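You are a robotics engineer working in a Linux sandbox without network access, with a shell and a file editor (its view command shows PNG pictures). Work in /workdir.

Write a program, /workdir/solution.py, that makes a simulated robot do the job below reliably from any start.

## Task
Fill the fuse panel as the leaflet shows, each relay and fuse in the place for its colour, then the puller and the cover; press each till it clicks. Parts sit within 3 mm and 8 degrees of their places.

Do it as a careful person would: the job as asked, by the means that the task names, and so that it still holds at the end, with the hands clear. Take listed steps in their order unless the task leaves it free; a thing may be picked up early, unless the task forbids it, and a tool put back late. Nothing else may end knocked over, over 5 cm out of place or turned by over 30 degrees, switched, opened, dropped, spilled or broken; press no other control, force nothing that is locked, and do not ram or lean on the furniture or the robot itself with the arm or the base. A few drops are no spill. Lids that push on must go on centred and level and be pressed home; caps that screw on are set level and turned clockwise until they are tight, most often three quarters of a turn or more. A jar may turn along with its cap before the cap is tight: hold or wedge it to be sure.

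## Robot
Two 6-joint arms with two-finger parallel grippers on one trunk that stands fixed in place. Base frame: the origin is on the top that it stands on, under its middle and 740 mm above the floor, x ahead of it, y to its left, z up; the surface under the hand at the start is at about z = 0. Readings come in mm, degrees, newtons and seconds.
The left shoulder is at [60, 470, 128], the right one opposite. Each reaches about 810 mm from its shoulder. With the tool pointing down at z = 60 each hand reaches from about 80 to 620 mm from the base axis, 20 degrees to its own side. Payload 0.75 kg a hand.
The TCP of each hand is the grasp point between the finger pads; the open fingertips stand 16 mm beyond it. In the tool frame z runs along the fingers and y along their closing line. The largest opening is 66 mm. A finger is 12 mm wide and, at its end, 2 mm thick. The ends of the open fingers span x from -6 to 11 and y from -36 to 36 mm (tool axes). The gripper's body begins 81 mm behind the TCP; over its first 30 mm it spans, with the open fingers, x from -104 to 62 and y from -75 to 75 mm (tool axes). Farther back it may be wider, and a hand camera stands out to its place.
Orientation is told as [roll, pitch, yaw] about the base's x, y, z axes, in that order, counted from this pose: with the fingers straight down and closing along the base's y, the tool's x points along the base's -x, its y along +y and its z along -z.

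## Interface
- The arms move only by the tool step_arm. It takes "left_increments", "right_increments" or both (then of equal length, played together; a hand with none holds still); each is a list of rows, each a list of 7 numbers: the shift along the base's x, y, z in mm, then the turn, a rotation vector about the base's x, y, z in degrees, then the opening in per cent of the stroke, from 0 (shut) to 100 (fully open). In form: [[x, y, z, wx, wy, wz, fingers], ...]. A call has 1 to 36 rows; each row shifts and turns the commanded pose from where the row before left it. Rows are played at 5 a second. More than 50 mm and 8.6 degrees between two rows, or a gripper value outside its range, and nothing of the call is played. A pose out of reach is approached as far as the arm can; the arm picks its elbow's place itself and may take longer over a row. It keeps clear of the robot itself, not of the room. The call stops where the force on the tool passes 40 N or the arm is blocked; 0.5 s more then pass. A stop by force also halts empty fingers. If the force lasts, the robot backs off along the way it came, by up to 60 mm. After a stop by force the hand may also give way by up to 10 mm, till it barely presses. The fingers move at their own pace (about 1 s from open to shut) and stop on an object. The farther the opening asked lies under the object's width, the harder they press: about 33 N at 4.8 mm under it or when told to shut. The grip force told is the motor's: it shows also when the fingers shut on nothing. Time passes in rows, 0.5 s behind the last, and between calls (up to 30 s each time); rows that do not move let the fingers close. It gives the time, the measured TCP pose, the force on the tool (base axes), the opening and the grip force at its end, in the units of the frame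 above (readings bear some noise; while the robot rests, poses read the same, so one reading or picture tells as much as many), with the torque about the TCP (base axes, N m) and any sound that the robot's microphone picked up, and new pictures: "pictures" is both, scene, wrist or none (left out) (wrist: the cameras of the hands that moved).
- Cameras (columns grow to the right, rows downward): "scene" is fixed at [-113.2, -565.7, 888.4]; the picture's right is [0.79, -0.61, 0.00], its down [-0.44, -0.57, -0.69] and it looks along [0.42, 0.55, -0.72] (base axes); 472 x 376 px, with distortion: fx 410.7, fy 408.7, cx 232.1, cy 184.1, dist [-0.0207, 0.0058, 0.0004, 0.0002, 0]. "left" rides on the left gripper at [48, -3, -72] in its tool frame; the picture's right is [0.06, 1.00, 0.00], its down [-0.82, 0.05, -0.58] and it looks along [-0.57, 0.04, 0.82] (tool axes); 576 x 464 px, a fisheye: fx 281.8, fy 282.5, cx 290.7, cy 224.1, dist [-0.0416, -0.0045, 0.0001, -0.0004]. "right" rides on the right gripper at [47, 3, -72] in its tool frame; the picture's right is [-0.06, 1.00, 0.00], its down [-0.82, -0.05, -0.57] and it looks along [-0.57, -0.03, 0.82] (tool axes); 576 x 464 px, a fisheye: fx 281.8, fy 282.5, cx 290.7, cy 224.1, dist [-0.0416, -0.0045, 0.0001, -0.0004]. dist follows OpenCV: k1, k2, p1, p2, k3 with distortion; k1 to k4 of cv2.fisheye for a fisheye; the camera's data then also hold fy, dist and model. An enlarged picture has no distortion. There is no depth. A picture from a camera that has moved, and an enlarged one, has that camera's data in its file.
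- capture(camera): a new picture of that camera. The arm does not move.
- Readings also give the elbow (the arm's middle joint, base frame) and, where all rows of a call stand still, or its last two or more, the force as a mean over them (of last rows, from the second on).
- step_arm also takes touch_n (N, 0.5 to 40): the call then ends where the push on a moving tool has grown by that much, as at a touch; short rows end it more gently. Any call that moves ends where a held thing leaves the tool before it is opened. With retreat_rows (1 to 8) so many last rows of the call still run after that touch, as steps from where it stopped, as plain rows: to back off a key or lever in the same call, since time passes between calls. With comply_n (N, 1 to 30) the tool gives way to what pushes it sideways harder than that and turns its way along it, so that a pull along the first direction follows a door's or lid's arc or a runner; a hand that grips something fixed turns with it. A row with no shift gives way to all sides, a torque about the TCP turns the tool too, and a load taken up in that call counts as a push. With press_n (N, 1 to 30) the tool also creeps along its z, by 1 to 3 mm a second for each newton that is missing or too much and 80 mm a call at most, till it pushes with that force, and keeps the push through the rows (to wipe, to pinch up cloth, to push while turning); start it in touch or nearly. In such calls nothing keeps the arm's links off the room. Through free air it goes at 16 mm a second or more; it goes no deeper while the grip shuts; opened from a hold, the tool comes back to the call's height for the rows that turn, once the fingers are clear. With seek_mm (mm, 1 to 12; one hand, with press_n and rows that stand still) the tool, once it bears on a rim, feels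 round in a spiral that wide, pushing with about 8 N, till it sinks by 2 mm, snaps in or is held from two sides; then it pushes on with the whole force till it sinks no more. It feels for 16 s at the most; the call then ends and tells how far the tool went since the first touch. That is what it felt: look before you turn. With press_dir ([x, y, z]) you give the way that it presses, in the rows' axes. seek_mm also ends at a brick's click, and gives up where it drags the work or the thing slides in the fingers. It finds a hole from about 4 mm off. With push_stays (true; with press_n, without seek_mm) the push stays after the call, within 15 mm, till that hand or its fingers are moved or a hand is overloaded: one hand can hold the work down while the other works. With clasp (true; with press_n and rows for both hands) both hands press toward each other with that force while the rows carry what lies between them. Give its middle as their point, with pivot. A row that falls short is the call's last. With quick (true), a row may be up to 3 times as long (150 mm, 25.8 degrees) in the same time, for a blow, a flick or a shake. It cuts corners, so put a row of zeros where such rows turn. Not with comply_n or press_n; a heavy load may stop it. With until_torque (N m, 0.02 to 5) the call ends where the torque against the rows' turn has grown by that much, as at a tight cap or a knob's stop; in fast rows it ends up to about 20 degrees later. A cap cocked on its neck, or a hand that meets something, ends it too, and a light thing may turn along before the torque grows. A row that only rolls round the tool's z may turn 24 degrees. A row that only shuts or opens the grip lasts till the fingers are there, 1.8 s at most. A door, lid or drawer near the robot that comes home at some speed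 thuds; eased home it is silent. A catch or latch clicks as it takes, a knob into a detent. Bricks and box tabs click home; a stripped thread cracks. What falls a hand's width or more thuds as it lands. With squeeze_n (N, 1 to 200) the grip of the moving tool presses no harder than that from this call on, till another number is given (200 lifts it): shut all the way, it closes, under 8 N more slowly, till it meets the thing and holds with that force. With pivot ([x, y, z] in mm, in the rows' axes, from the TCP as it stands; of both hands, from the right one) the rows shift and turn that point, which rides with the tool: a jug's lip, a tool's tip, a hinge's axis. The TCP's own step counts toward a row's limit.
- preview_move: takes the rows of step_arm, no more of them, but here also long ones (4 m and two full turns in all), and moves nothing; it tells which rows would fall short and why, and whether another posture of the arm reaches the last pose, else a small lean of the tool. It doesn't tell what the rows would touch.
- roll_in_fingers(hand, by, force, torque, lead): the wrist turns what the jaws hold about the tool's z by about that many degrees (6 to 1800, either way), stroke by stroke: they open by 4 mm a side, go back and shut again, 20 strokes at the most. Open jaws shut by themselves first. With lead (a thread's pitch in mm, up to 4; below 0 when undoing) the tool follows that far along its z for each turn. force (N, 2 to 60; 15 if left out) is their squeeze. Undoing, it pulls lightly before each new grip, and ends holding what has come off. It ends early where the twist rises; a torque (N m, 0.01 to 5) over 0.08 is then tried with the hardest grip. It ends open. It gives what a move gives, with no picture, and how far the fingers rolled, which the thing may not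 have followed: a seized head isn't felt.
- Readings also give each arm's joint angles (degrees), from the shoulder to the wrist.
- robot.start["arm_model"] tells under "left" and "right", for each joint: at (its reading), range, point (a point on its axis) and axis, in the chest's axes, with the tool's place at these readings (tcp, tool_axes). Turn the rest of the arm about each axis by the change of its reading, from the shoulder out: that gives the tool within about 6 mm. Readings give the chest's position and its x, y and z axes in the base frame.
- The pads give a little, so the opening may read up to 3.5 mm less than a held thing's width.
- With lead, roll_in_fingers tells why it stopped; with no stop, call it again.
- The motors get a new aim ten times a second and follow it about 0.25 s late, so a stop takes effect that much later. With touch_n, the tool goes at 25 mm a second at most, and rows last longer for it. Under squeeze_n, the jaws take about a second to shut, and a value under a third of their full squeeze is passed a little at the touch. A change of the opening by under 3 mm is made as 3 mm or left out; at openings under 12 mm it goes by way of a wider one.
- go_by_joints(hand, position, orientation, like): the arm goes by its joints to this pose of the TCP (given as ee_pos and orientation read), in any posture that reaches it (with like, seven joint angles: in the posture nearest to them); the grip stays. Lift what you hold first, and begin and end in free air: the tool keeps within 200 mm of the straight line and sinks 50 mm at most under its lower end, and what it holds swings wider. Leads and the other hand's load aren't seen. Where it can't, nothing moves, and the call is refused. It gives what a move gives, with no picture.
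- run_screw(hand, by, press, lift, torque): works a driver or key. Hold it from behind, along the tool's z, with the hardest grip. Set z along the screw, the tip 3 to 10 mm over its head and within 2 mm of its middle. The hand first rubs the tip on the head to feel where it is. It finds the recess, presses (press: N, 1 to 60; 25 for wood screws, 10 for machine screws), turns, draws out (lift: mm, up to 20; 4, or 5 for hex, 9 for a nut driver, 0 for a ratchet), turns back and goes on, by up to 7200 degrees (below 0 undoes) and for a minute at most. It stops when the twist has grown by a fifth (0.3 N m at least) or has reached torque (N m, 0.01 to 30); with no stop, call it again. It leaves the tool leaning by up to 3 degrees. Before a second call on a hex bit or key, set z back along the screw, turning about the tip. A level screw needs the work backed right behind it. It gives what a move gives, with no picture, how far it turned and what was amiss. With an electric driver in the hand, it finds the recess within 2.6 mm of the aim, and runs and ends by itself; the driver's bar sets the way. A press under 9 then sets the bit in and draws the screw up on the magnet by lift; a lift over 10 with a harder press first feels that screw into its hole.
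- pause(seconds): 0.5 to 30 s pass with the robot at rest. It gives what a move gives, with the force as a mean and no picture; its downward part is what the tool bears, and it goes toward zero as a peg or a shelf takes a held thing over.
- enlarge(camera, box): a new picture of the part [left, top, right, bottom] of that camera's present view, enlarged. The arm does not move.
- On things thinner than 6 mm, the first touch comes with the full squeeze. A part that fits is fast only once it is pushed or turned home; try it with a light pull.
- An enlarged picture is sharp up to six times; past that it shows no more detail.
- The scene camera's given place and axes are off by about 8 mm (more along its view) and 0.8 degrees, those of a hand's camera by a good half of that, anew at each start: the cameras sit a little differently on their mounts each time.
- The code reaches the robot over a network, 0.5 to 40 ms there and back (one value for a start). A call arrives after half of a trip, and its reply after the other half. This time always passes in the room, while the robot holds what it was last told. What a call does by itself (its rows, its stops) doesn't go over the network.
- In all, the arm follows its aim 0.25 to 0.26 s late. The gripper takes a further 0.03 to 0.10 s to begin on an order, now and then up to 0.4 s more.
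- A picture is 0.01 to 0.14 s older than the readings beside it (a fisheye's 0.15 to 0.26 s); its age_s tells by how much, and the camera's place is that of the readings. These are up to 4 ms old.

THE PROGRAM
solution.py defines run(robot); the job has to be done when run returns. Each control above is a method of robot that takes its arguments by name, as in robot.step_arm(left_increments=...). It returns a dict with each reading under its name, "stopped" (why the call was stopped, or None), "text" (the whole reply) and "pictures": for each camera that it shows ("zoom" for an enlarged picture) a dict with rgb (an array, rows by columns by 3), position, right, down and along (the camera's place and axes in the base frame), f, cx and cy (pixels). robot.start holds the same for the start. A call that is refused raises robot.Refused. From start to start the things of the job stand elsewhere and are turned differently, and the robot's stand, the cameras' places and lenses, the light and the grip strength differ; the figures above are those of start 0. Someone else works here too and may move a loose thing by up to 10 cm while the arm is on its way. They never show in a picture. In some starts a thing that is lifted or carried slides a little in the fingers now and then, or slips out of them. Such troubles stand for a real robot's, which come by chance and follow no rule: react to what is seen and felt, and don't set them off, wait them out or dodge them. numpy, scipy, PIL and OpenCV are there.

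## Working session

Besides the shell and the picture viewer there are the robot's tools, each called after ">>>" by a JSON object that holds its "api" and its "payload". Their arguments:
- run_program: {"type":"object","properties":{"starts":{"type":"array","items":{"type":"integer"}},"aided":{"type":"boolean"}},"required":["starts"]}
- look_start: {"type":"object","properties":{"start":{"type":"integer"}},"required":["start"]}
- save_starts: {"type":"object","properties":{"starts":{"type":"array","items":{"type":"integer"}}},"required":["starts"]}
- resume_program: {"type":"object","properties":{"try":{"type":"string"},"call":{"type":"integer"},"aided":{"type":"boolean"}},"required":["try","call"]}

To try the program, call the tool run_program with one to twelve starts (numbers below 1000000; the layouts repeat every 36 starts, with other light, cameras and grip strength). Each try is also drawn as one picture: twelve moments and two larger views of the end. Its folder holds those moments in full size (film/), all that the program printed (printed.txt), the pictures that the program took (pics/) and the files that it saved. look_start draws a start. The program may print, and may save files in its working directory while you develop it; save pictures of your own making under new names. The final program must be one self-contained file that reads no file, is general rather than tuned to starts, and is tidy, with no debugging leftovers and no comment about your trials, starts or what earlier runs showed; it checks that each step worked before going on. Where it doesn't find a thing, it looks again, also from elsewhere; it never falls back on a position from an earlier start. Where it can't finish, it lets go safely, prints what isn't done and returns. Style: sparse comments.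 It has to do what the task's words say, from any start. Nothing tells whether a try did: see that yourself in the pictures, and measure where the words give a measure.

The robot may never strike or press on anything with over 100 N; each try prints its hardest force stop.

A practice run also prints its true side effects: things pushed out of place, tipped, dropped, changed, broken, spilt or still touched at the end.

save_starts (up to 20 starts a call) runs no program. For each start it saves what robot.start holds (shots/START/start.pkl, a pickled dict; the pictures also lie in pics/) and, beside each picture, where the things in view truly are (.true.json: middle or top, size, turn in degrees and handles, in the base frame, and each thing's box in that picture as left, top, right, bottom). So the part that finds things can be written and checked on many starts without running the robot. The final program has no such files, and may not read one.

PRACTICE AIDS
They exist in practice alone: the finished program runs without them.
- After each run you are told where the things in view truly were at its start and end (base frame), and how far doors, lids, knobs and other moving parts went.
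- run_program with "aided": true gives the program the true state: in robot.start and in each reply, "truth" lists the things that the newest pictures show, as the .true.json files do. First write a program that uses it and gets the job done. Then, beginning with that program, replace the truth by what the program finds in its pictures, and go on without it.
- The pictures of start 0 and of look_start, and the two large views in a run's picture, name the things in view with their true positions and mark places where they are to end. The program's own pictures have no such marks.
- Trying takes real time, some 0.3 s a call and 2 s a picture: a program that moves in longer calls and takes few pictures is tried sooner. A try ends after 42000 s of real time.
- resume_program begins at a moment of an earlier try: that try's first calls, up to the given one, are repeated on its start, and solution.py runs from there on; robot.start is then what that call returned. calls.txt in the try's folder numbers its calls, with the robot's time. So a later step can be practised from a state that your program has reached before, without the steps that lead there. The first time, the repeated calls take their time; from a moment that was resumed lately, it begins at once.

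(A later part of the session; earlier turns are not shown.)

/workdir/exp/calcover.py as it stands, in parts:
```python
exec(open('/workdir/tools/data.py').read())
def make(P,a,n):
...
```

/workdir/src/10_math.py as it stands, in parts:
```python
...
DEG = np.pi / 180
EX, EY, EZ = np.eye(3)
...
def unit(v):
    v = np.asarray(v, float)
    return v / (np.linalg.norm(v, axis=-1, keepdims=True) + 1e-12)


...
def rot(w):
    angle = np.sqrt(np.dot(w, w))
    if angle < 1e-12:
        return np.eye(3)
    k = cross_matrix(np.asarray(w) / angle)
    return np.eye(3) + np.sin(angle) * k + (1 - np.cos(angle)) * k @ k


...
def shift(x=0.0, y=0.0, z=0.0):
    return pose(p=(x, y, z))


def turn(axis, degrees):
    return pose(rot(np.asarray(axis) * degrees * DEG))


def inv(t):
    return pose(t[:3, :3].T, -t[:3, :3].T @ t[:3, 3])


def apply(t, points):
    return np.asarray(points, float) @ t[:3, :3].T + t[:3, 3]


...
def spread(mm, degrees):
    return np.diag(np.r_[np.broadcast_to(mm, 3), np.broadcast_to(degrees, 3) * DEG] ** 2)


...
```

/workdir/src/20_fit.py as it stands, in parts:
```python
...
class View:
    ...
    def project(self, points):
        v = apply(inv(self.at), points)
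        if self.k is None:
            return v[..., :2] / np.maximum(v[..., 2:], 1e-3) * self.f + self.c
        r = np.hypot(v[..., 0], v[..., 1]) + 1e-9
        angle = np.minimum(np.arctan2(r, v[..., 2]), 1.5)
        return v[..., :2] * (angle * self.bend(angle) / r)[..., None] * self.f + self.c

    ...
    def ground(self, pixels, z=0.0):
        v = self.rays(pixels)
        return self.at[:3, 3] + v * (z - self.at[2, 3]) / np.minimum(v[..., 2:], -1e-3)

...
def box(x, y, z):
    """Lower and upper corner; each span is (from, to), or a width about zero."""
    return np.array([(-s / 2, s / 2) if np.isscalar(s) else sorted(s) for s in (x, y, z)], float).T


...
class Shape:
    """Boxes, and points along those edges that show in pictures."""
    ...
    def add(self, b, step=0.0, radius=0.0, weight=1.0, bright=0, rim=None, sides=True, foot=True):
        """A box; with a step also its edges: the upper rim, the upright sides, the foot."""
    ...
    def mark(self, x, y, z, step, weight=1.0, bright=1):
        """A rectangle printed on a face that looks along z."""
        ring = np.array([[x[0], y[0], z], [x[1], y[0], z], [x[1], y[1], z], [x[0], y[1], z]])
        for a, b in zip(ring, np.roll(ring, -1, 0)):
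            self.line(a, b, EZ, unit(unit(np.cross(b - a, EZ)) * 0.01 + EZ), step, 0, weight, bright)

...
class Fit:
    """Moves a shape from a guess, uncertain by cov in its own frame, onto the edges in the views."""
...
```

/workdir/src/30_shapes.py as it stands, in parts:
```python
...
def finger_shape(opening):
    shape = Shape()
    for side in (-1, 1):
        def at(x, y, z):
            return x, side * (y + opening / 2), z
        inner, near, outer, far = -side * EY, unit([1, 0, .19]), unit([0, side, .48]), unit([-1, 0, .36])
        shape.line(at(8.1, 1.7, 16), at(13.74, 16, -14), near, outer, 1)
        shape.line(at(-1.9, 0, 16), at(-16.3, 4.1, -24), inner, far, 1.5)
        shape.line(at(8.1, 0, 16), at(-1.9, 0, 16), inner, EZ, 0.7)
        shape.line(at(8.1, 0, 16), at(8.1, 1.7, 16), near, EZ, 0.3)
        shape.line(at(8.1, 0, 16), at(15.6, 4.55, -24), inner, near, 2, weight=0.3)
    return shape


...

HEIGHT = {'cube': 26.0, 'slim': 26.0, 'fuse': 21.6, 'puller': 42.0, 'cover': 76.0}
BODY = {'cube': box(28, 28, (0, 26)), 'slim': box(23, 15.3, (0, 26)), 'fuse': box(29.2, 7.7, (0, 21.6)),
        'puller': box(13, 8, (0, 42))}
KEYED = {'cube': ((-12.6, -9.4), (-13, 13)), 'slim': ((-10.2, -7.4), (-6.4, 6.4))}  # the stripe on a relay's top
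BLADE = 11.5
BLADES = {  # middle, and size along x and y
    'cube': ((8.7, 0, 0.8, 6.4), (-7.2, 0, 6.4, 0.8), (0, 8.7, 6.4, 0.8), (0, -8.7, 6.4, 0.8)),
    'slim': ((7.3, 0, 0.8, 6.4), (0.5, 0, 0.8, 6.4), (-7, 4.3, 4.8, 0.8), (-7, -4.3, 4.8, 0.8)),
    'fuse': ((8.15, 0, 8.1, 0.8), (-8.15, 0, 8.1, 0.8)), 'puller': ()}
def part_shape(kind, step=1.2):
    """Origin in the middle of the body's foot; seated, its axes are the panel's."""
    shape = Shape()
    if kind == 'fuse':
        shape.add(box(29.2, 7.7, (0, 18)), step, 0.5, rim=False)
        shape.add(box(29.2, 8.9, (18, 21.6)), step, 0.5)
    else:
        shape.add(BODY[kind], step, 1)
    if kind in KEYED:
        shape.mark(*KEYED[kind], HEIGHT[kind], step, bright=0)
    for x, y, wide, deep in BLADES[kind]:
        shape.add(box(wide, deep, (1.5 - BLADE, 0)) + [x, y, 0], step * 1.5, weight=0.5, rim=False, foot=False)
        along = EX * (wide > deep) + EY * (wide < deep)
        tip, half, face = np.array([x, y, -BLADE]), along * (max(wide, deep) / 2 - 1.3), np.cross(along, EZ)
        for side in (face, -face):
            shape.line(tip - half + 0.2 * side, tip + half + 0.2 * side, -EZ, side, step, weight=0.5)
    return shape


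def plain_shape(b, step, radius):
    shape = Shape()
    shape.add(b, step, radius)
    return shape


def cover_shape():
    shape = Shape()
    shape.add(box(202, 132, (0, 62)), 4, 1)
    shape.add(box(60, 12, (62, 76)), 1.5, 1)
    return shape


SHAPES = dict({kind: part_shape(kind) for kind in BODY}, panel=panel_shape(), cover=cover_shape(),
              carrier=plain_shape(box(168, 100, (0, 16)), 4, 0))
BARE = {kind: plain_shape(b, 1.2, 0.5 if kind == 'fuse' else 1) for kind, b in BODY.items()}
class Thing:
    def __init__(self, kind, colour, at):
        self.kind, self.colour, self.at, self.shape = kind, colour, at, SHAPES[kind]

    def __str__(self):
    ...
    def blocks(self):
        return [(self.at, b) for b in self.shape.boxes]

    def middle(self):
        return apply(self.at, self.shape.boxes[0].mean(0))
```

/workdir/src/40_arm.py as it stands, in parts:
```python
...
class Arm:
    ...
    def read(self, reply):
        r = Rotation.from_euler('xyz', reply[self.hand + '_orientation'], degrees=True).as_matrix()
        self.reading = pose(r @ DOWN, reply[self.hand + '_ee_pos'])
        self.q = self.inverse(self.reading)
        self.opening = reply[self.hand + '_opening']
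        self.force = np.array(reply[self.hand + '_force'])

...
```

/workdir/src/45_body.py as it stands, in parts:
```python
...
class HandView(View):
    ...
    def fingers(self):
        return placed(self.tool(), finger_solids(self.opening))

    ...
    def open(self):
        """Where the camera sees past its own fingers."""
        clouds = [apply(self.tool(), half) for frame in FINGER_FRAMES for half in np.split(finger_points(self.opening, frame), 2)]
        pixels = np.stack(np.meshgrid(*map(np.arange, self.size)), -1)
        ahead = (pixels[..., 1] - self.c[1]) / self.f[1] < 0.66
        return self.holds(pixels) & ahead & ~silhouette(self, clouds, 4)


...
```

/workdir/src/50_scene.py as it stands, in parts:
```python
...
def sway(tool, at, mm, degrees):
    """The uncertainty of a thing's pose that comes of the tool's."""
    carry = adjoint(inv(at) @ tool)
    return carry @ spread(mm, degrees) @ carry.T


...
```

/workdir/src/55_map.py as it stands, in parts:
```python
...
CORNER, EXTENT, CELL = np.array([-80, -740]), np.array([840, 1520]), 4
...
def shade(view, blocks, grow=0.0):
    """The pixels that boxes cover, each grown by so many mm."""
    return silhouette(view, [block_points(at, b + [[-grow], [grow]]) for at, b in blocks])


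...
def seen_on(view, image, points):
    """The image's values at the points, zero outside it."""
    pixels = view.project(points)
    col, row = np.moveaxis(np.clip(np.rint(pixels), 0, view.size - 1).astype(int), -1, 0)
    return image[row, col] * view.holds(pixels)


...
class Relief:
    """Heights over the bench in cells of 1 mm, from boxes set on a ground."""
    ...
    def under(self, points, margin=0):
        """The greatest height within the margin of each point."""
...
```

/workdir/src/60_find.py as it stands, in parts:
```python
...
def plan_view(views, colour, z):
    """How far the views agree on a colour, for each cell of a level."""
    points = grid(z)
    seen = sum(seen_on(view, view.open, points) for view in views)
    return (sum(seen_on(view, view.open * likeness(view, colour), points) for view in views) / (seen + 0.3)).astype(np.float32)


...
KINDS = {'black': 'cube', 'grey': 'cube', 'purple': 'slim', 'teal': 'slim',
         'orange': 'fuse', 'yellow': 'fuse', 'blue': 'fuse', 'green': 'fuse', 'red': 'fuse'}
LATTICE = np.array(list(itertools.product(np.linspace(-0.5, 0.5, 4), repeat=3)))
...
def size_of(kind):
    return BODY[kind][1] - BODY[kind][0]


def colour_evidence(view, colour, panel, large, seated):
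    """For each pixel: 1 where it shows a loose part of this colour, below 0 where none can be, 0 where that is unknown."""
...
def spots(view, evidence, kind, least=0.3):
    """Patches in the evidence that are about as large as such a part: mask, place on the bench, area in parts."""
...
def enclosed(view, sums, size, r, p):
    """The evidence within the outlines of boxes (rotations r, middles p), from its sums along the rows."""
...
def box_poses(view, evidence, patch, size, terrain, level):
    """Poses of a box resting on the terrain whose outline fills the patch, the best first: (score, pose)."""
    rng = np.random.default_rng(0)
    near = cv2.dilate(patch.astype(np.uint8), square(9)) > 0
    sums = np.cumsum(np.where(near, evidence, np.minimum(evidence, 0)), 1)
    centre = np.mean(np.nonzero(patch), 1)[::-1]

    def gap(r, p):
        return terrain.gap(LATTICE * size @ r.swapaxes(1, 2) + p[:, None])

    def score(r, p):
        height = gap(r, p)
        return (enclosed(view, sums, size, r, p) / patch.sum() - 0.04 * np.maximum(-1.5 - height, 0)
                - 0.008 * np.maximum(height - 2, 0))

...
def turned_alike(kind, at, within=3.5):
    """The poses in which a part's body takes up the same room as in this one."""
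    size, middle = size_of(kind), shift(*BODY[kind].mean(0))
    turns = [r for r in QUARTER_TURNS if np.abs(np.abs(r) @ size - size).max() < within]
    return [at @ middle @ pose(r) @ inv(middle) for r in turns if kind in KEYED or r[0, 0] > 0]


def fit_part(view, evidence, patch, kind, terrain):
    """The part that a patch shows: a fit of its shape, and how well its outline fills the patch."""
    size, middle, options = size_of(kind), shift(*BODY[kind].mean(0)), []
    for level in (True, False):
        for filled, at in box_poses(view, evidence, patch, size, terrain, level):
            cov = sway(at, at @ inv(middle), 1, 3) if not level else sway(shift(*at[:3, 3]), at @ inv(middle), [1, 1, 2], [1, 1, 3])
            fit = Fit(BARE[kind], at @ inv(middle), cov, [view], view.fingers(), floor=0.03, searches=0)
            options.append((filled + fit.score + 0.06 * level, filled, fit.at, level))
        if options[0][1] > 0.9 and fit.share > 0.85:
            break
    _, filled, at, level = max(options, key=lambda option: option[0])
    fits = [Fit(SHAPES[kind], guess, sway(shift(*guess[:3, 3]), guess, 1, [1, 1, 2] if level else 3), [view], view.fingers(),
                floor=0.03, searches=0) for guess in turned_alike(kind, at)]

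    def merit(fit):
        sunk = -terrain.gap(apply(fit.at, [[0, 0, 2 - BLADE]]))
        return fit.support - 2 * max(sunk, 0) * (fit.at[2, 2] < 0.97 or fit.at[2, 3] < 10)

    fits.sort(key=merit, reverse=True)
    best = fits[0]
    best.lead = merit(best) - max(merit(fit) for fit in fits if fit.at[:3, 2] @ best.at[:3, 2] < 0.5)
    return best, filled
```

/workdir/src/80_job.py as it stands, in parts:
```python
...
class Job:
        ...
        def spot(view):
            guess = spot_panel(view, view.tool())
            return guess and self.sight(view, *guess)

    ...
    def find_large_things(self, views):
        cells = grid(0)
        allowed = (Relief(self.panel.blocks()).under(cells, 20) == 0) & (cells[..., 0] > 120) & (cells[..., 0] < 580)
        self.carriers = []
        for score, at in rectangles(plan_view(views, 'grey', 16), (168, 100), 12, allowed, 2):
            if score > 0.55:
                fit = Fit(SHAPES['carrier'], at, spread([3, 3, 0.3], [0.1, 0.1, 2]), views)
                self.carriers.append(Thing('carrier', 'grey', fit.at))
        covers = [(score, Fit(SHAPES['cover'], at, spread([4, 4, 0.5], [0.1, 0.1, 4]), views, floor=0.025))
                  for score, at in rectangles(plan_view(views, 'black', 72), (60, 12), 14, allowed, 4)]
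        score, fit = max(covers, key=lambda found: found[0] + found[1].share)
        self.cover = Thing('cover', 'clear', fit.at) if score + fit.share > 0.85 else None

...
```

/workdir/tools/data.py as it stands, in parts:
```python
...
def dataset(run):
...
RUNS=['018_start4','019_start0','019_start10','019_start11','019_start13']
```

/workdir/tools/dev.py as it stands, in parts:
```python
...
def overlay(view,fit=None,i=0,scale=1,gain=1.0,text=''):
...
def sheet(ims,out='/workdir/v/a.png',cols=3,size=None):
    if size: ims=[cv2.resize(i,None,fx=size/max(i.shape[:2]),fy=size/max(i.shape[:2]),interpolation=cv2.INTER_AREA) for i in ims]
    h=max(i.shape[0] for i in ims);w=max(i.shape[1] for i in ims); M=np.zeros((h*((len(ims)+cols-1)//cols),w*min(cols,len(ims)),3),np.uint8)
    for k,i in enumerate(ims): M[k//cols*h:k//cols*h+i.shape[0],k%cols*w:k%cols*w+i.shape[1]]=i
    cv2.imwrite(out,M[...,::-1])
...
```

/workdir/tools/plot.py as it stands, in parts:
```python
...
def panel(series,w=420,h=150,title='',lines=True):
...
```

View /workdir/v/a.png

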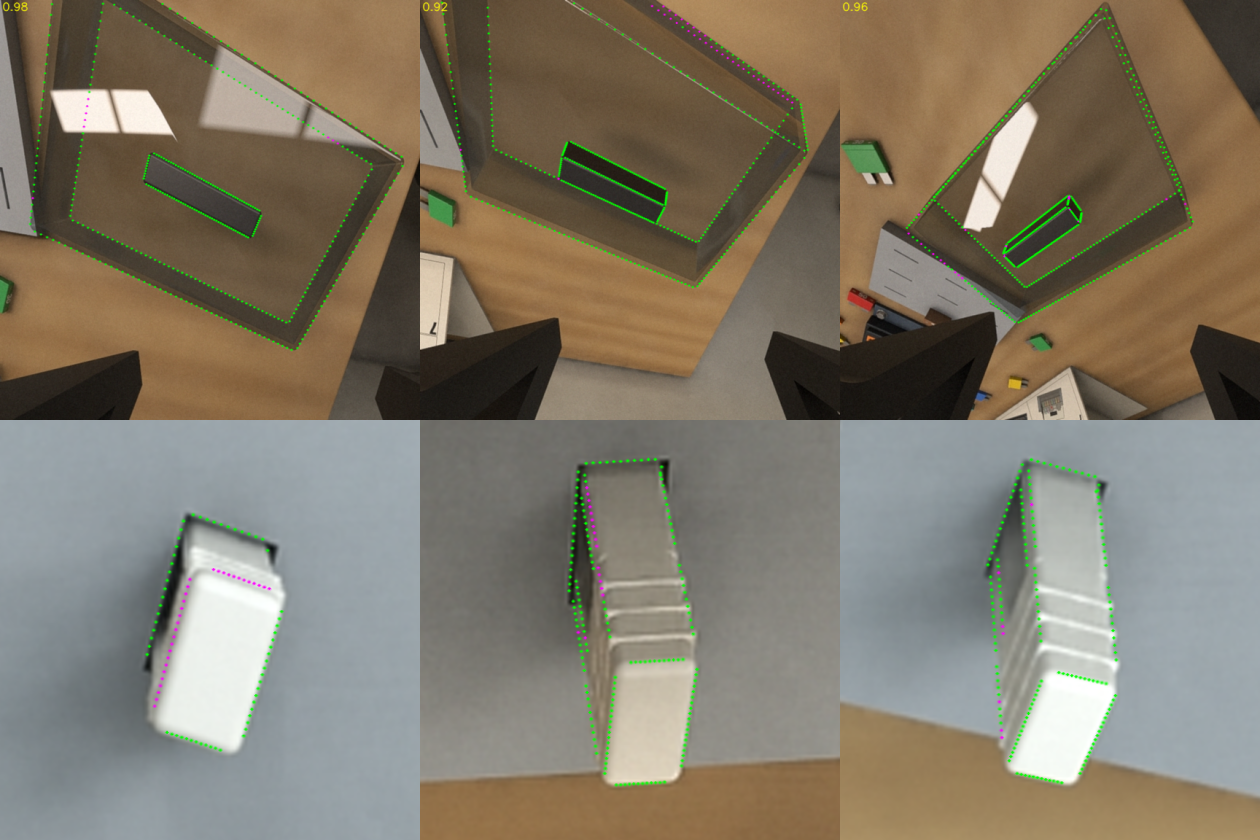

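```bash
cd /workdir
python3 - <<'E'
import re
p='/workdir/src/30_shapes.py'; s=open(p).read()
s=s.replace("""'puller': 42.0, 'cover': 76.0}""","""'puller': 42.0, 'cover': 75.7}""")
s=s.replace("""'puller': box(13, 8, (0, 42))}""","""'puller': box(13.2, 8, (0, 42))}""")
s=s.replace("""        shape.add(box(29.2, 8.9, (18, 21.6)), step, 0.5)
    else:""","""        shape.add(box(29.2, 8.9, (18, 21.6)), step, 0.5)
    elif kind == 'puller':
        shape.add(box(13.2, 8, (26, 42)), 0.6 * step, 0.8, foot=False)
        for side in (-1, 1):
            shape.add(box((4.2 * side, 6.6 * side), 8, (0, 26)), step, 0.4, rim=False)
    else:""")
s=s.replace("""    shape = Shape()
    shape.add(box(202, 132, (0, 62)), 4, 1)
    shape.add(box(60, 12, (62, 76)), 1.5, 1)
    return shape
""","""    \"\"\"The inner edge of its foot shows through the top.\"\"\"
    shape = plain_shape(box(202, 132, (0, 58.2)), 4, 1)
    shape.solids.clear()
    shape.mark((-98.4, 98.4), (-63.3, 63.3), 0, 4)
    shape.add(HANDLE, 1.5, 1)
    return shape
""")
s=s.replace("""def cover_shape():""","""HANDLE = box(69.8, 15.7, (58.2, 75.4))


def cover_shape():""")
s=s.replace("""    def __init__(self, kind, colour, at):
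        self.kind, self.colour, self.at, self.shape = kind, colour, at, SHAPES[kind]
""","""    \"\"\"One that is not sure is only a patch of its colour so far.\"\"\"

    def __init__(self, kind, colour, at, sure=True):
        self.kind, self.colour, self.at, self.sure, self.shape = kind, colour, at, sure, SHAPES[kind]
        self.merit, self.sights, self.failures = 0.0, [], 0
""")
s=s.replace("""        return [(self.at, b) for b in self.shape.boxes]

    def middle(self):
        return apply(self.at, self.shape.boxes[0].mean(0))""","""        if not self.sure:
            return [(shift(*self.middle()), box(36, 36, np.ptp(BODY[self.kind] @ self.at[2, :3]) + 4))]
        return [(self.at, b) for b in self.shape.boxes]

    def middle(self):
        return apply(self.at, BODY.get(self.kind, self.shape.boxes[0]).mean(0))""")
open(p,'w').write(s)
p='/workdir/src/80_job.py'; s=open(p).read()
s=s.replace("plan_view(views, 'black', 72), (60, 12)","plan_view(views, 'black', 70), (70, 16)")
open(p,'w').write(s)

p='/workdir/src/60_find.py'; s=open(p).read()
a=s.index("def fit_part(")
s=s[:a]+'''def at_rest(view, at, kind, terrain, level):
    """The pose slid along the line of sight onto the terrain; a level one is trued up."""
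    middle = shift(*BODY[kind].mean(0))
    at = at @ middle
    if level:
        up = at[:3, :3] @ at[2, :3].round()
        at[:3, :3] = rot(np.cross(unit(up), EZ)) @ at[:3, :3]
    points = apply(at, LATTICE * size_of(kind))
    gap = points[:, 2].min() - np.percentile(terrain.under(points), 70) if level else np.clip(terrain.gap(points), -3, 3)
    sight = at[:3, 3] - view.at[:3, 3]
    return shift(*-sight / sight[2] * gap) @ at @ inv(middle)


def fit_turned(kind, at, mm, degrees, view, screens):
    """Fits of a part in all the ways round that its body allows, the best first."""
    fits = [Fit(SHAPES[kind], guess, sway(shift(*guess[:3, 3]), guess, mm, degrees), [view], screens, floor=0.03, searches=0)
            for guess in turned_alike(kind, at)]
    return sorted(fits, key=lambda fit: -fit.support)


def fit_part(view, evidence, patch, kind, terrain, may_lean):
    """The part that a patch shows: its pose, and from 0 to 1 how well that fits."""
    size, middle, options = size_of(kind), shift(*BODY[kind].mean(0)), []
    screens = view.fingers()
    for level in (True, False)[:1 + may_lean]:
        for filled, at in box_poses(view, evidence, patch, size, terrain, level):
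            cov = sway(shift(*at[:3, 3]), at @ inv(middle), *(([1, 1, 2], [1, 1, 3]) if level else (1, 3)))
            fit = Fit(BARE[kind], at @ inv(middle), cov, [view], screens, floor=0.03, searches=0)
            options.append((filled + fit.score + 0.1 * level, filled, fit.at, level))
        if options[0][1] > 0.9 and fit.share > 0.85:
            break
    _, filled, at, level = max(options, key=lambda option: option[0])

    def worth(fit):
        sunk = -terrain.gap(apply(fit.at, [[0, 0, 2 - BLADE * bool(BLADES[kind])]]))
        return fit.support - 2 * max(sunk, 0) * (fit.at[2, 2] < 0.97 or fit.at[2, 3] < 10)

    fit = max(fit_turned(kind, at, 1, [1, 1, 2] if level else 3, view, screens), key=worth)
    return at_rest(view, fit.at, kind, terrain, level and np.abs(fit.at[2, :3]).max() > 0.993), min(filled + 0.05, fit.share)


def true_colour(view, thing):
    """Tells black from grey, and orange from the spare fuse's brown."""
    _, sat, value = (tone[shade(view, [(thing.at, BODY[thing.kind])], -1.5) & view.open] for tone in view.tones)
    if thing.kind == 'cube':
        return 'grey' if np.median(value) > 0.42 else 'black'
    if thing.colour == 'orange' and np.percentile(value, 80) < 0.55:
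        return 'brown'
    return thing.colour


def find_parts(view, scene):
    """The loose parts that lie well within an enlarged view."""
    terrain, found, patches = scene.terrain(), [], []
    for colour, kind in KINDS.items():
        evidence = scene.evidence(view, colour)
        patches += [(colour, kind, evidence, *spot) for spot in spots(view, evidence, kind)]
    for colour, kind, evidence, patch, place, area in patches:
        if patch[[1, -2]].any() or patch[:, [1, -2]].any():
            continue
        crowded = sum(np.linalg.norm(other[4] - place) < 36 for other in patches) > 1 or area > 1.6
        for piece in halves(patch) if area > 1.6 + 0.4 * (kind == 'cube') else [patch]:
            at, merit = fit_part(view, evidence, piece, kind, terrain, crowded or terrain.under(place, 26) > 0)
            thing = Thing(kind, colour, at, merit > 0.66)
            thing.merit, thing.colour = merit, true_colour(view, thing)
            found.append(thing)
    found.sort(key=lambda thing: -thing.merit)
    return [thing for k, thing in enumerate(found) if not any(overlap(thing, other) for other in found[:k])]


def halves(patch):
    pixels = np.argwhere(patch) - np.argwhere(patch).mean(0)
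    along = np.linalg.svd(pixels, full_matrices=False)[2][0]
    first = np.zeros_like(patch)
    first[patch] = pixels @ along > 0
    return [first, patch & ~first]


def overlap(a, b):
    return np.linalg.norm((a.middle() - b.middle())[:2]) < (18 if 'cube' in (a.kind, b.kind) else 8)


def hints(views, scene):
    """Places where wide views agree on a patch of a part's colour."""
    found = []
    for colour, kind in KINDS.items():
        places = np.reshape([spot[1] for view in views for spot in spots(view, scene.evidence(view, colour), kind)], (-1, 3))
        while len(places):
            near = np.linalg.norm(places[:, None] - places, axis=-1) < 13
            members = near[near.sum(1).argmax()]
            place = places[members].mean(0)
            places = places[np.linalg.norm(places - place, axis=1) > 20]
            lying = shift(*place[:2], size_of(kind)[1] / 2) @ turn(EX, 90) @ shift(*-BODY[kind].mean(0))
            thing = Thing(kind, colour, lying, False)
            thing.merit = members.sum() / (sum(seen_on(view, view.open, place) for view in views) + 0.5)
            if thing.merit > 0.25 and scene.on_bench(place):
                found.append(thing)
    return found
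'''
s=s.replace("return (enclosed(view, sums, size, r, p) / patch.sum()","return (enclosed(view, sums, size, r, p) / area")
s=s.replace("    centre = np.mean(np.nonzero(patch), 1)[::-1]\n","    centre, area = np.mean(np.nonzero(patch), 1)[::-1], patch.sum()\n")
open(p,'w').write(s)
E
cat > exp/t3.py <<'E'
exec(open('/workdir/tools/data.py').read())
class Sc:
    def __init__(s,J): s.J=J; s.t=Relief([(at,b+[[1.5,1.5,0],[-1.5,-1.5,0]]) for at,b in J.blocks()])
    def terrain(s): return s.t
    def evidence(s,v,c): return colour_evidence(v,c,s.J.panel,s.J.carriers+[s.J.cover],[])
    def on_bench(s,p): return s.J.ground[tuple((p[:2]-CORNER).astype(int).clip(0,EXTENT-1))]<150
ims=[]; rows=[]; br=[]
for run in (sys.argv[1:] or RUNS[1:]):
    J,data=dataset(run); sc=Sc(J); off=np.r_[J.panel.at[0,3]-315,0,0]; t0=time.time()
    H=hints(J.views,sc); TT=[(k,np.array(t['centre'])) for k,t in J.truth]
    near=lambda th:min(TT,key=lambda t:np.linalg.norm(t[1]+off-th.middle()))
    print(run,'%.1fs'%(time.time()-t0),'false hints',[(h.colour,h.middle()[:2].round(),round(h.merit,2)) for h in H if near(h)[0][1]!=h.colour or np.linalg.norm(near(h)[1]-h.middle())>20],
      'missed',[(k,c) for k,c in TT if not any(h.colour==k[1] and np.linalg.norm(c-h.middle())<20 for h in H)],'weakest true',sorted(round(h.merit,2) for h in H if near(h)[0][1]==h.colour and np.linalg.norm(near(h)[1]-h.middle())<20)[:3])
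    for e in data:
        if e['kind'] in('cover',): continue
        z=e['zoom']; t=e['truth']; c=np.array(t['centre']); t0=time.time(); F=find_parts(z,sc); dt=time.time()-t0
        if e['kind']!='puller' and not any(f.colour==e['colour'] and np.linalg.norm(f.middle()-c)<15 for f in F): print('  MISSED',e['colour'],c); ims.append(overlay(z,text='NO '+e['colour']))
        for f in F:
            k,c=near(f); mid=apply(f.at,[0,0,(HEIGHT[f.kind]-BLADE)/2]); d=mid-c-off; tilt=np.arccos(np.abs(f.at[2,:3]).max().clip(0,1))/DEG
            _, sat, value = (tone[shade(z, [(f.at, BODY[f.kind])], -1.5) & z.open] for tone in z.tones)
            if f.kind=='cube' or f.colour in('orange','brown'): br.append((k[1] if np.linalg.norm(d)<12 else 'other-'+f.colour,np.median(value),np.percentile(value,80)))
            if k[1]==f.colour: rows.append((f.merit,tilt,*d,dt))
            if k[1]!=f.colour or np.abs(d).max()>5 or not f.sure or (tilt>4 and c[2] in(4,8,14)):
                print('  ',f.colour,f.sure,'true',k[1],c,'merit %.2f tilt %.0f'%(f.merit,tilt),d,e['reg'])
                im=overlay(z,Fit(f.shape,f.at,spread(.01,.01),[z],searches=0)); u=z.project(mid).astype(int).clip(110,z.size-110); im=im[u[1]-110:u[1]+110,u[0]-110:u[0]+110].copy(); cv2.putText(im,'%s %s'%(run[9:],f.colour),(3,14),0,.5,(255,255,0)); ims.append(im)
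rows=np.array(rows); print(len(rows)); print(np.percentile(rows,[0,5,50,95,100],axis=0))
for c in sorted({b[0] for b in br}): print(c,np.percentile([b[1:] for b in br if b[0]==c],[0,50,100],axis=0).T.ravel())
if ims: sheet(ims[:24],cols=6,size=230)
E
python3 exp/t3.py
```

```text
019_start0 4.1s false hints [('black', array([559., -57.]), np.float64(0.47)), ('black', array([ 287., -531.]), np.float64(0.57)), ('black', array([-85., 302.]), np.float64(0.67)), ('black', array([-82., 345.]), np.float64(0.67)), ('grey', array([524.,  -4.]), np.float64(0.48)), ('grey', array([542.,  63.]), np.float64(0.89)), ('grey', array([ 301., -463.]), np.float64(0.31)), ('grey', array([526., 147.]), np.float64(0.27)), ('grey', array([ 312., -515.]), np.float64(0.36)), ('grey', array([-54., 485.]), np.float64(0.67)), ('grey', array([  9., 401.]), np.float64(0.4)), ('grey', array([148., 507.]), np.float64(0.29)), ('grey', array([ 908., -311.]), np.float64(0.29)), ('grey', array([522., 694.]), np.float64(0.29)), ('grey', array([ 296., -547.]), np.float64(0.29)), ('grey', array([ 791., -674.]), np.float64(0.29)), ('orange', array([327., 333.]), np.float64(0.29)), ('orange', array([ 269., 1010.]), np.float64(0.4)), ('yellow', array([272., 895.]), np.float64(0.4)), ('yellow', array([240., 978.]), np.float64(0.4)), ('yellow', array([ 284., 1024.]), np.float64(0.4)), ('yellow', array([328., 890.]), np.float64(0.4)), ('yellow', array([ 325., -802.]), np.float64(0.67))] missed [] weakest true [np.float64(0.77), np.float64(0.77), np.float64(0.86)]
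   grey False true yellow [489. 226.   4.] merit 0.62 tilt 31 [49.55 48.89 19.88] False
   grey False true green [459. 345.   4.] merit 0.57 tilt 35 [ 77.78 -26.4   14.1 ] False
   orange False true red [232. 249.   4.] merit 0.66 tilt 23 [89.65 70.74 32.46] True
   orange False true orange [194. 184.   4.] merit 0.54 tilt 0 [ 5.46  7.22 10.6 ] True
   black False true blue [458. 130.   4.] merit 0.40 tilt 0 [101.95  13.02  10.  ] False
   orange False true orange [131. 237.   4.] merit 0.33 tilt 0 [ 0.3   2.19 -0.15] True
   orange False true orange [131. 237.   4.] merit 0.50 tilt 0 [-0.47  1.42 -0.15] True
   black True true blue [458. 130.   4.] merit 0.74 tilt 17 [ 94.24 -42.8   16.07] False
   grey False true yellow [489. 226.   4.] merit 0.61 tilt 44 [ 42.38 -56.94  22.23] False
   grey False true blue [458. 130.   4.] merit 0.58 tilt 47 [72.67  2.19 22.44] False
   grey False true teal [444.  69.   8.] merit 0.52 tilt 27 [97.57 -6.55 17.71] False
   yellow False true yellow [489. 226.   4.] merit 0.43 tilt 0 [-0.21 -9.76 10.6 ] False
   black False true blue [458. 130.   4.] merit 0.43 tilt 0 [102.44 -10.52  10.  ] False
   black True true purple [447.  -7.   8.] merit 0.81 tilt 0 [162.4  -17.72   6.  ] False
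   yellow True true yellow [489. 226.   4.] merit 0.73 tilt 0 [-11.27  -3.69  12.55] False
   black False true blue [458. 130.   4.] merit 0.59 tilt 42 [ 92.08 -35.32  16.6 ] False
   black False true blue [458. 130.   4.] merit 0.51 tilt 39 [104.77  16.32  16.49] False
   grey False true purple [447.  -7.   8.] merit 0.50 tilt 0 [92.34 21.1  10.75] False
   grey False true teal [444.  69.   8.] merit 0.50 tilt 36 [91.83  1.27 11.58] False
   black False true purple [447.  -7.   8.] merit 0.42 tilt 0 [123.28  28.39   6.  ] False
   grey False true grey [184.  73.  14.] merit 0.52 tilt 0 [ 1.71 -9.51  0.  ] True
   grey False true grey [184.  73.  14.] merit 0.22 tilt 0 [ 3.17 -9.33  0.  ] True
   black True true blue [458. 130.   4.] merit 0.81 tilt 29 [94.14  8.72 16.76] True
   black False true purple [447.  -7.   8.] merit 0.65 tilt 28 [98.06 37.56  7.26] True
   grey False true blue [458. 130.   4.] merit 0.65 tilt 28 [80.44 27.04 19.35] True
   grey False true teal [444.  69.   8.] merit 0.48 tilt 14 [96.29 -7.04 11.34] True
   grey False true teal [444.  69.   8.] merit 0.38 tilt 0 [125.73  -3.05   6.  ] True
   black False true purple [447.  -7.   8.] merit 0.55 tilt 0 [148.37 -16.58   6.  ] True
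   black False true purple [447.  -7.   8.] merit 0.47 tilt 0 [111.53 -35.55   6.  ] True
   teal False true teal [444.  69.   8.] merit 0.43 tilt 0 [3.45 4.5  3.5 ] True
   purple False true purple [447.  -7.   8.] merit 0.41 tilt 0 [-1.11  2.15 -0.35] True
   grey False true teal [444.  69.   8.] merit 0.38 tilt 0 [93.12  8.63  6.  ] True
   purple False true purple [447.  -7.   8.] merit 0.32 tilt 0 [-0.19  3.12  3.5 ] False
   black False true black [ 375. -182.   14.] merit 0.60 tilt 0 [ 2.94 -0.54  0.  ] True
   black False true black [358. -73.  14.] merit 0.45 tilt 0 [-6.72  1.35  0.  ] True
   teal False true teal [444.  69.   8.] merit 0.42 tilt 0 [ 8.96 14.3  -0.35] True
019_start10 4.0s false hints [('black', array([ 553., -223.]), np.float64(0.53)), ('black', array([551., -39.]), np.float64(0.27)), ('black', array([ 249., -492.]), np.float64(0.57)), ('black', array([ 278., -591.]), np.float64(0.57)), ('black', array([324., 589.]), np.float64(0.29)), ('black', array([ 598., -644.]), np.float64(0.29)), ('black', array([-75., 265.]), np.float64(0.67)), ('black', array([ 295., -553.]), np.float64(0.4)), ('black', array([ 577., -653.]), np.float64(0.29)), ('black', array([ 589., -784.]), np.float64(0.4)), ('grey', array([204., -85.]), np.float64(0.38)), ('grey', array([ 525., -200.]), np.float64(0.47)), ('grey', array([532.,  -0.]), np.float64(0.32)), ('grey', array([949., 219.]), np.float64(0.29)), ('grey', array([980., 284.]), np.float64(0.29)), ('grey', array([ -74., -360.]), np.float64(0.67)), ('grey', array([152., 503.]), np.float64(0.29)), ('grey', array([ 288., -601.]), np.float64(0.4)), ('grey', array([1056.,   72.]), np.float64(0.29)), ('grey', array([  48., -381.]), np.float64(0.29)), ('grey', array([ 19., 388.]), np.float64(0.4)), ('orange', array([333.,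 190.]), np.float64(0.57)), ('orange', array([1010.,  305.]), np.float64(0.29)), ('orange', array([1152.,  144.]), np.float64(0.4)), ('orange', array([ 272., 1036.]), np.float64(0.4)), ('orange', array([ 273., 1261.]), np.float64(0.67)), ('yellow', array([281., 756.]), np.float64(0.4)), ('yellow', array([ 289., 1040.]), np.float64(0.4)), ('yellow', array([ 282., 1172.]), np.float64(0.4)), ('yellow', array([ 328., -920.]), np.float64(0.67)), ('red', array([267., 853.]), np.float64(0.4))] missed [] weakest true [np.float64(0.35), np.float64(0.62), np.float64(0.7)]
   grey False true grey [466. -68.  14.] merit 0.37 tilt 0 [78.53 68.43  0.  ] False
   green False true green [466.  88.   4.] merit 0.66 tilt 0 [ 0.32  3.26 -0.15] True
   orange False true yellow [270. 103.  12.] merit 0.54 tilt 2 [52.79 65.4  10.7 ] True
   black False true grey [466. -68.  14.] merit 0.66 tilt 0 [105.15  44.77   0.  ] False
   grey False true green [466.  88.   4.] merit 0.53 tilt 44 [69.68 64.48 16.4 ] False
   grey False true green [466.  88.   4.] merit 0.50 tilt 34 [ 69.56 -70.32  20.6 ] False
   grey False true green [466.  88.   4.] merit 0.49 tilt 26 [76.22 34.32 18.39] False
   grey False true green [466.  88.   4.] merit 0.41 tilt 40 [ 69.84 -32.7   21.71] False
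   orange False true yellow [404. 115.   4.] merit 0.42 tilt 17 [-24.35   2.44  11.79] True
   grey False true green [466.  88.   4.] merit 0.27 tilt 0 [ 75.82 -66.4   10.  ] True
   purple False true purple [196.  18.   8.] merit 0.64 tilt 0 [-2.25  1.8   3.5 ] True
   purple False true purple [196.  18.   8.] merit 0.51 tilt 0 [4.06 3.27 3.5 ] True
   green False true green [121.  62.   4.] merit 0.14 tilt 0 [ 4.58  9.96 -0.15] True
   grey False true grey [466. -68.  14.] merit 0.58 tilt 0 [1.78 1.95 0.  ] True
   red False true red [405. -30.   4.] merit 0.62 tilt 43 [-1.3  -3.12  6.74] False
   grey False true grey [466. -68.  14.] merit 0.46 tilt 0 [ 74.82 -28.62   0.  ] False
   grey False true blue [ 439. -153.    4.] merit 0.32 tilt 0 [89.79 -1.76 10.  ] False
   blue False true blue [ 439. -153.    4.] merit 0.29 tilt 0 [-2.77  9.34 10.6 ] False
   grey False true grey [466. -68.  14.] merit 0.25 tilt 0 [63.17 27.45  0.  ] False
   red True true red [405. -30.   4.] merit 0.75 tilt 0 [ 0.81 -5.07 -0.15] True
   grey True true grey [466. -68.  14.] merit 0.67 tilt 0 [ 4.37 28.57  0.  ] True
   black False true grey [466. -68.  14.] merit 0.53 tilt 0 [123.3  -65.02   0.  ] True
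   black False true black [ 433. -243.   14.] merit 0.54 tilt 52 [ -94.97 -188.29   13.1 ] True
019_start11 3.8s false hints [('black', array([ 567., -161.]), np.float64(0.53)), ('black', array([ 244., -434.]), np.float64(0.36)), ('black', array([ 278., -625.]), np.float64(0.57)), ('black', array([ 277., -525.]), np.float64(0.29)), ('black', array([385., 601.]), np.float64(0.29)), ('black', array([ 595., -594.]), np.float64(0.29)), ('black', array([-73., 304.]), np.float64(0.67)), ('black', array([-76., 359.]), np.float64(0.67)), ('black', array([ 288., -585.]), np.float64(0.29)), ('black', array([ 94., 390.]), np.float64(0.29)), ('grey', array([535., 197.]), np.float64(0.27)), ('grey', array([ 262., -500.]), np.float64(0.29)), ('grey', array([ 286., -574.]), np.float64(0.29)), ('grey', array([  45., -377.]), np.float64(0.29)), ('grey', array([ 270., -645.]), np.float64(0.29)), ('grey', array([ 567., -649.]), np.float64(0.29)), ('grey', array([ 627., -633.]), np.float64(0.29)), ('orange', array([337., 248.]), np.float64(0.48)), ('orange', array([ 739., -925.]), np.float64(0.4)), ('orange', array([993., -29.]), np.float64(0.29)), ('orange', array([ 285., 1151.]), np.float64(0.67)), ('yellow', array([1354., -214.]), np.float64(0.67)), ('yellow', array([ 326., -890.]), np.float64(0.67)), ('green', array([200., 124.]), np.float64(0.57)), ('red', array([269., 932.]), np.float64(0.4))] missed [(('fuse', 'orange'), array([170.,  47.,   4.]))] weakest true [np.float64(0.53), np.float64(0.63), np.float64(0.71)]
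  MISSED orange [195. 209.   4.]
   green True true green [340. 161.  10.] merit 0.69 tilt 0 [-5.85 -6.77  0.15] True
   blue False true blue [343. 183.  10.] merit 0.58 tilt 23 [ 3.15  0.77 -0.91] True
   green False true green [340. 161.  10.] merit 0.60 tilt 0 [-0.02  2.24  0.15] True
   grey False true grey [479.  39.  14.] merit 0.47 tilt 0 [ 72.5  -14.14   0.  ] True
   blue False true blue [343. 183.  10.] merit 0.48 tilt 0 [ 2.02  3.11 -6.15] True
   grey False true grey [479.  39.  14.] merit 0.47 tilt 0 [ 27.65 -20.68   0.  ] True
   red True true red [427.  32.   4.] merit 0.68 tilt 0 [ 9.08  0.42 10.6 ] False
   grey False true grey [479.  39.  14.] merit 0.47 tilt 0 [  5.06 -15.98   0.  ] False
   black False true grey [479.  39.  14.] merit 0.46 tilt 0 [84.8  15.16  4.75] False
   grey False true green [460. 105.   4.] merit 0.34 tilt 0 [81.4  90.16 14.75] False
   green True true green [460. 105.   4.] merit 0.97 tilt 0 [ 0.71  6.14 -0.15] False
   black False true grey [479.  39.  14.] merit 0.51 tilt 0 [113.63  32.73   0.  ] False
   grey False true grey [479.  39.  14.] merit 0.40 tilt 0 [6.32 1.8  0.  ] False
  MISSED orange [170.  47.   4.]
   yellow False true yellow [189. -39.   4.] merit 0.50 tilt 0 [-0.21  0.49 -0.15] True
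   teal False true teal [189. 120.   8.] merit 0.46 tilt 0 [ 4.45  2.89 10.75] True
   orange False true orange [170.  47.   4.] merit 0.39 tilt 0 [10.65  2.6  12.55] True
   green True true green [460. 105.   4.] merit 0.82 tilt 0 [ 3.11  5.98 -0.15] False
   black False true grey [479.  39.  14.] merit 0.41 tilt 0 [  88.14 -120.28    0.  ] False
   grey False true grey [479.  39.  14.] merit 0.30 tilt 0 [ 73.56 -71.61   0.  ] False
   grey False true grey [479.  39.  14.] merit 0.24 tilt 0 [-3.71 -4.9   0.  ] True
   black False true black [ 392. -224.   14.] merit 0.45 tilt 0 [ 9.62 -8.36  0.  ] True
   black True true black [ 355. -305.   14.] merit 0.80 tilt 0 [-9.56 -9.35  0.  ] True
   black False true black [ 392. -224.   14.] merit 0.51 tilt 0 [-3.2   2.32  0.  ] True
   black False true black [ 355. -305.   14.] merit 0.55 tilt 0 [-3.27  0.01  0.  ] False
   black False true black [ 355. -305.   14.] merit 0.30 tilt 0 [ 18.25 -96.5    0.  ] False
019_start13 3.7s false hints [('black', array([526., -86.]), np.float64(0.32)), ('black', array([ 539., -275.]), np.float64(0.35)), ('black', array([ 543., -169.]), np.float64(0.27)), ('black', array([ 243., -491.]), np.float64(0.57)), ('black', array([204., 558.]), np.float64(0.29)), ('black', array([ 304., -657.]), np.float64(0.29)), ('black', array([-78., 317.]), np.float64(0.67)), ('grey', array([ 505., -259.]), np.float64(0.4)), ('grey', array([ 152., -142.]), np.float64(0.27)), ('grey', array([247., 660.]), np.float64(0.29)), ('grey', array([ -65., -556.]), np.float64(0.67)), ('grey', array([ 23., 383.]), np.float64(0.4)), ('grey', array([ 296., -682.]), np.float64(0.29)), ('grey', array([ 580., -518.]), np.float64(0.29)), ('grey', array([1081.,  181.]), np.float64(0.4)), ('orange', array([332., 187.]), np.float64(0.48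)), ('orange', array([ 912., -242.]), np.float64(0.29)), ('orange', array([1301., -155.]), np.float64(0.67)), ('orange', array([988., 221.]), np.float64(0.29)), ('yellow', array([ 316., -833.]), np.float64(0.4)), ('yellow', array([ 327., -949.]), np.float64(0.67))] missed [] weakest true [np.float64(0.35), np.float64(0.67), np.float64(0.67)]
   grey False true green [457. 111.   4.] merit 0.19 tilt 0 [ 63.75 -13.54  10.  ] False
   yellow False true yellow [200.  54.   4.] merit 0.40 tilt 0 [ 8.64  3.98 10.6 ] True
   blue False true blue [174. 137.   4.] merit 0.23 tilt 0 [ 5.58 -0.19 10.6 ] True
   green False true green [454. 176.   4.] merit 0.49 tilt 0 [ 3.8  -0.33 -0.15] False
   blue False true blue [174. 137.   4.] merit 0.24 tilt 0 [-1.63  5.12 -0.15] True
   purple False true purple [456. -21.   8.] merit 0.51 tilt 0 [-1.56 -2.57  3.5 ] False
   black False true black [ 149. -139.   14.] merit 0.36 tilt 0 [  1.65 -17.86   0.  ] True
   teal False true teal [ 113. -203.    8.] merit 0.64 tilt 0 [0.25 1.55 3.5 ] True
   yellow False true yellow [210. -57.   4.] merit 0.41 tilt 0 [-2.81 -5.34 12.55] True
   black False true black [ 149. -139.   14.] merit 0.64 tilt 0 [14.91  4.38  0.  ] False
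   grey False true purple [456. -21.   8.] merit 0.33 tilt 0 [  62.78 -162.92    6.  ] False
   black True true purple [456. -21.   8.] merit 0.78 tilt 44 [ 67.16 -85.53  16.21] False
   black False true grey [ 322. -350.   14.] merit 0.52 tilt 0 [221.88  71.02   0.  ] False
   grey False true grey [ 322. -350.   14.] merit 0.51 tilt 0 [ 2.82 18.29  0.  ] True
175
[[   0.14    0.    -94.97 -188.29   -6.15    0.31]
 [   0.31    0.     -2.78   -9.58   -0.35    0.33]
 [   0.87    0.      0.45    0.42   -0.15    0.61]
 [   0.98    2.99    9.92    6.03   10.6     1.66]
 [   1.     51.67   78.53   68.43   13.1     2.43]]
black [0.22 0.28 0.39 0.24 0.31 0.41]
grey [0.79 0.83 0.87 0.81 0.88 0.94]
orange [0.88 1.   1.09 0.89 1.01 1.12]
other-black [0.18 0.32 0.39 0.19 0.42 0.65]
other-grey [0.58 0.93 1.04 0.76 0.98 1.1 ]
other-orange [0.57 0.71 1.14 0.66 0.8  1.17]
```

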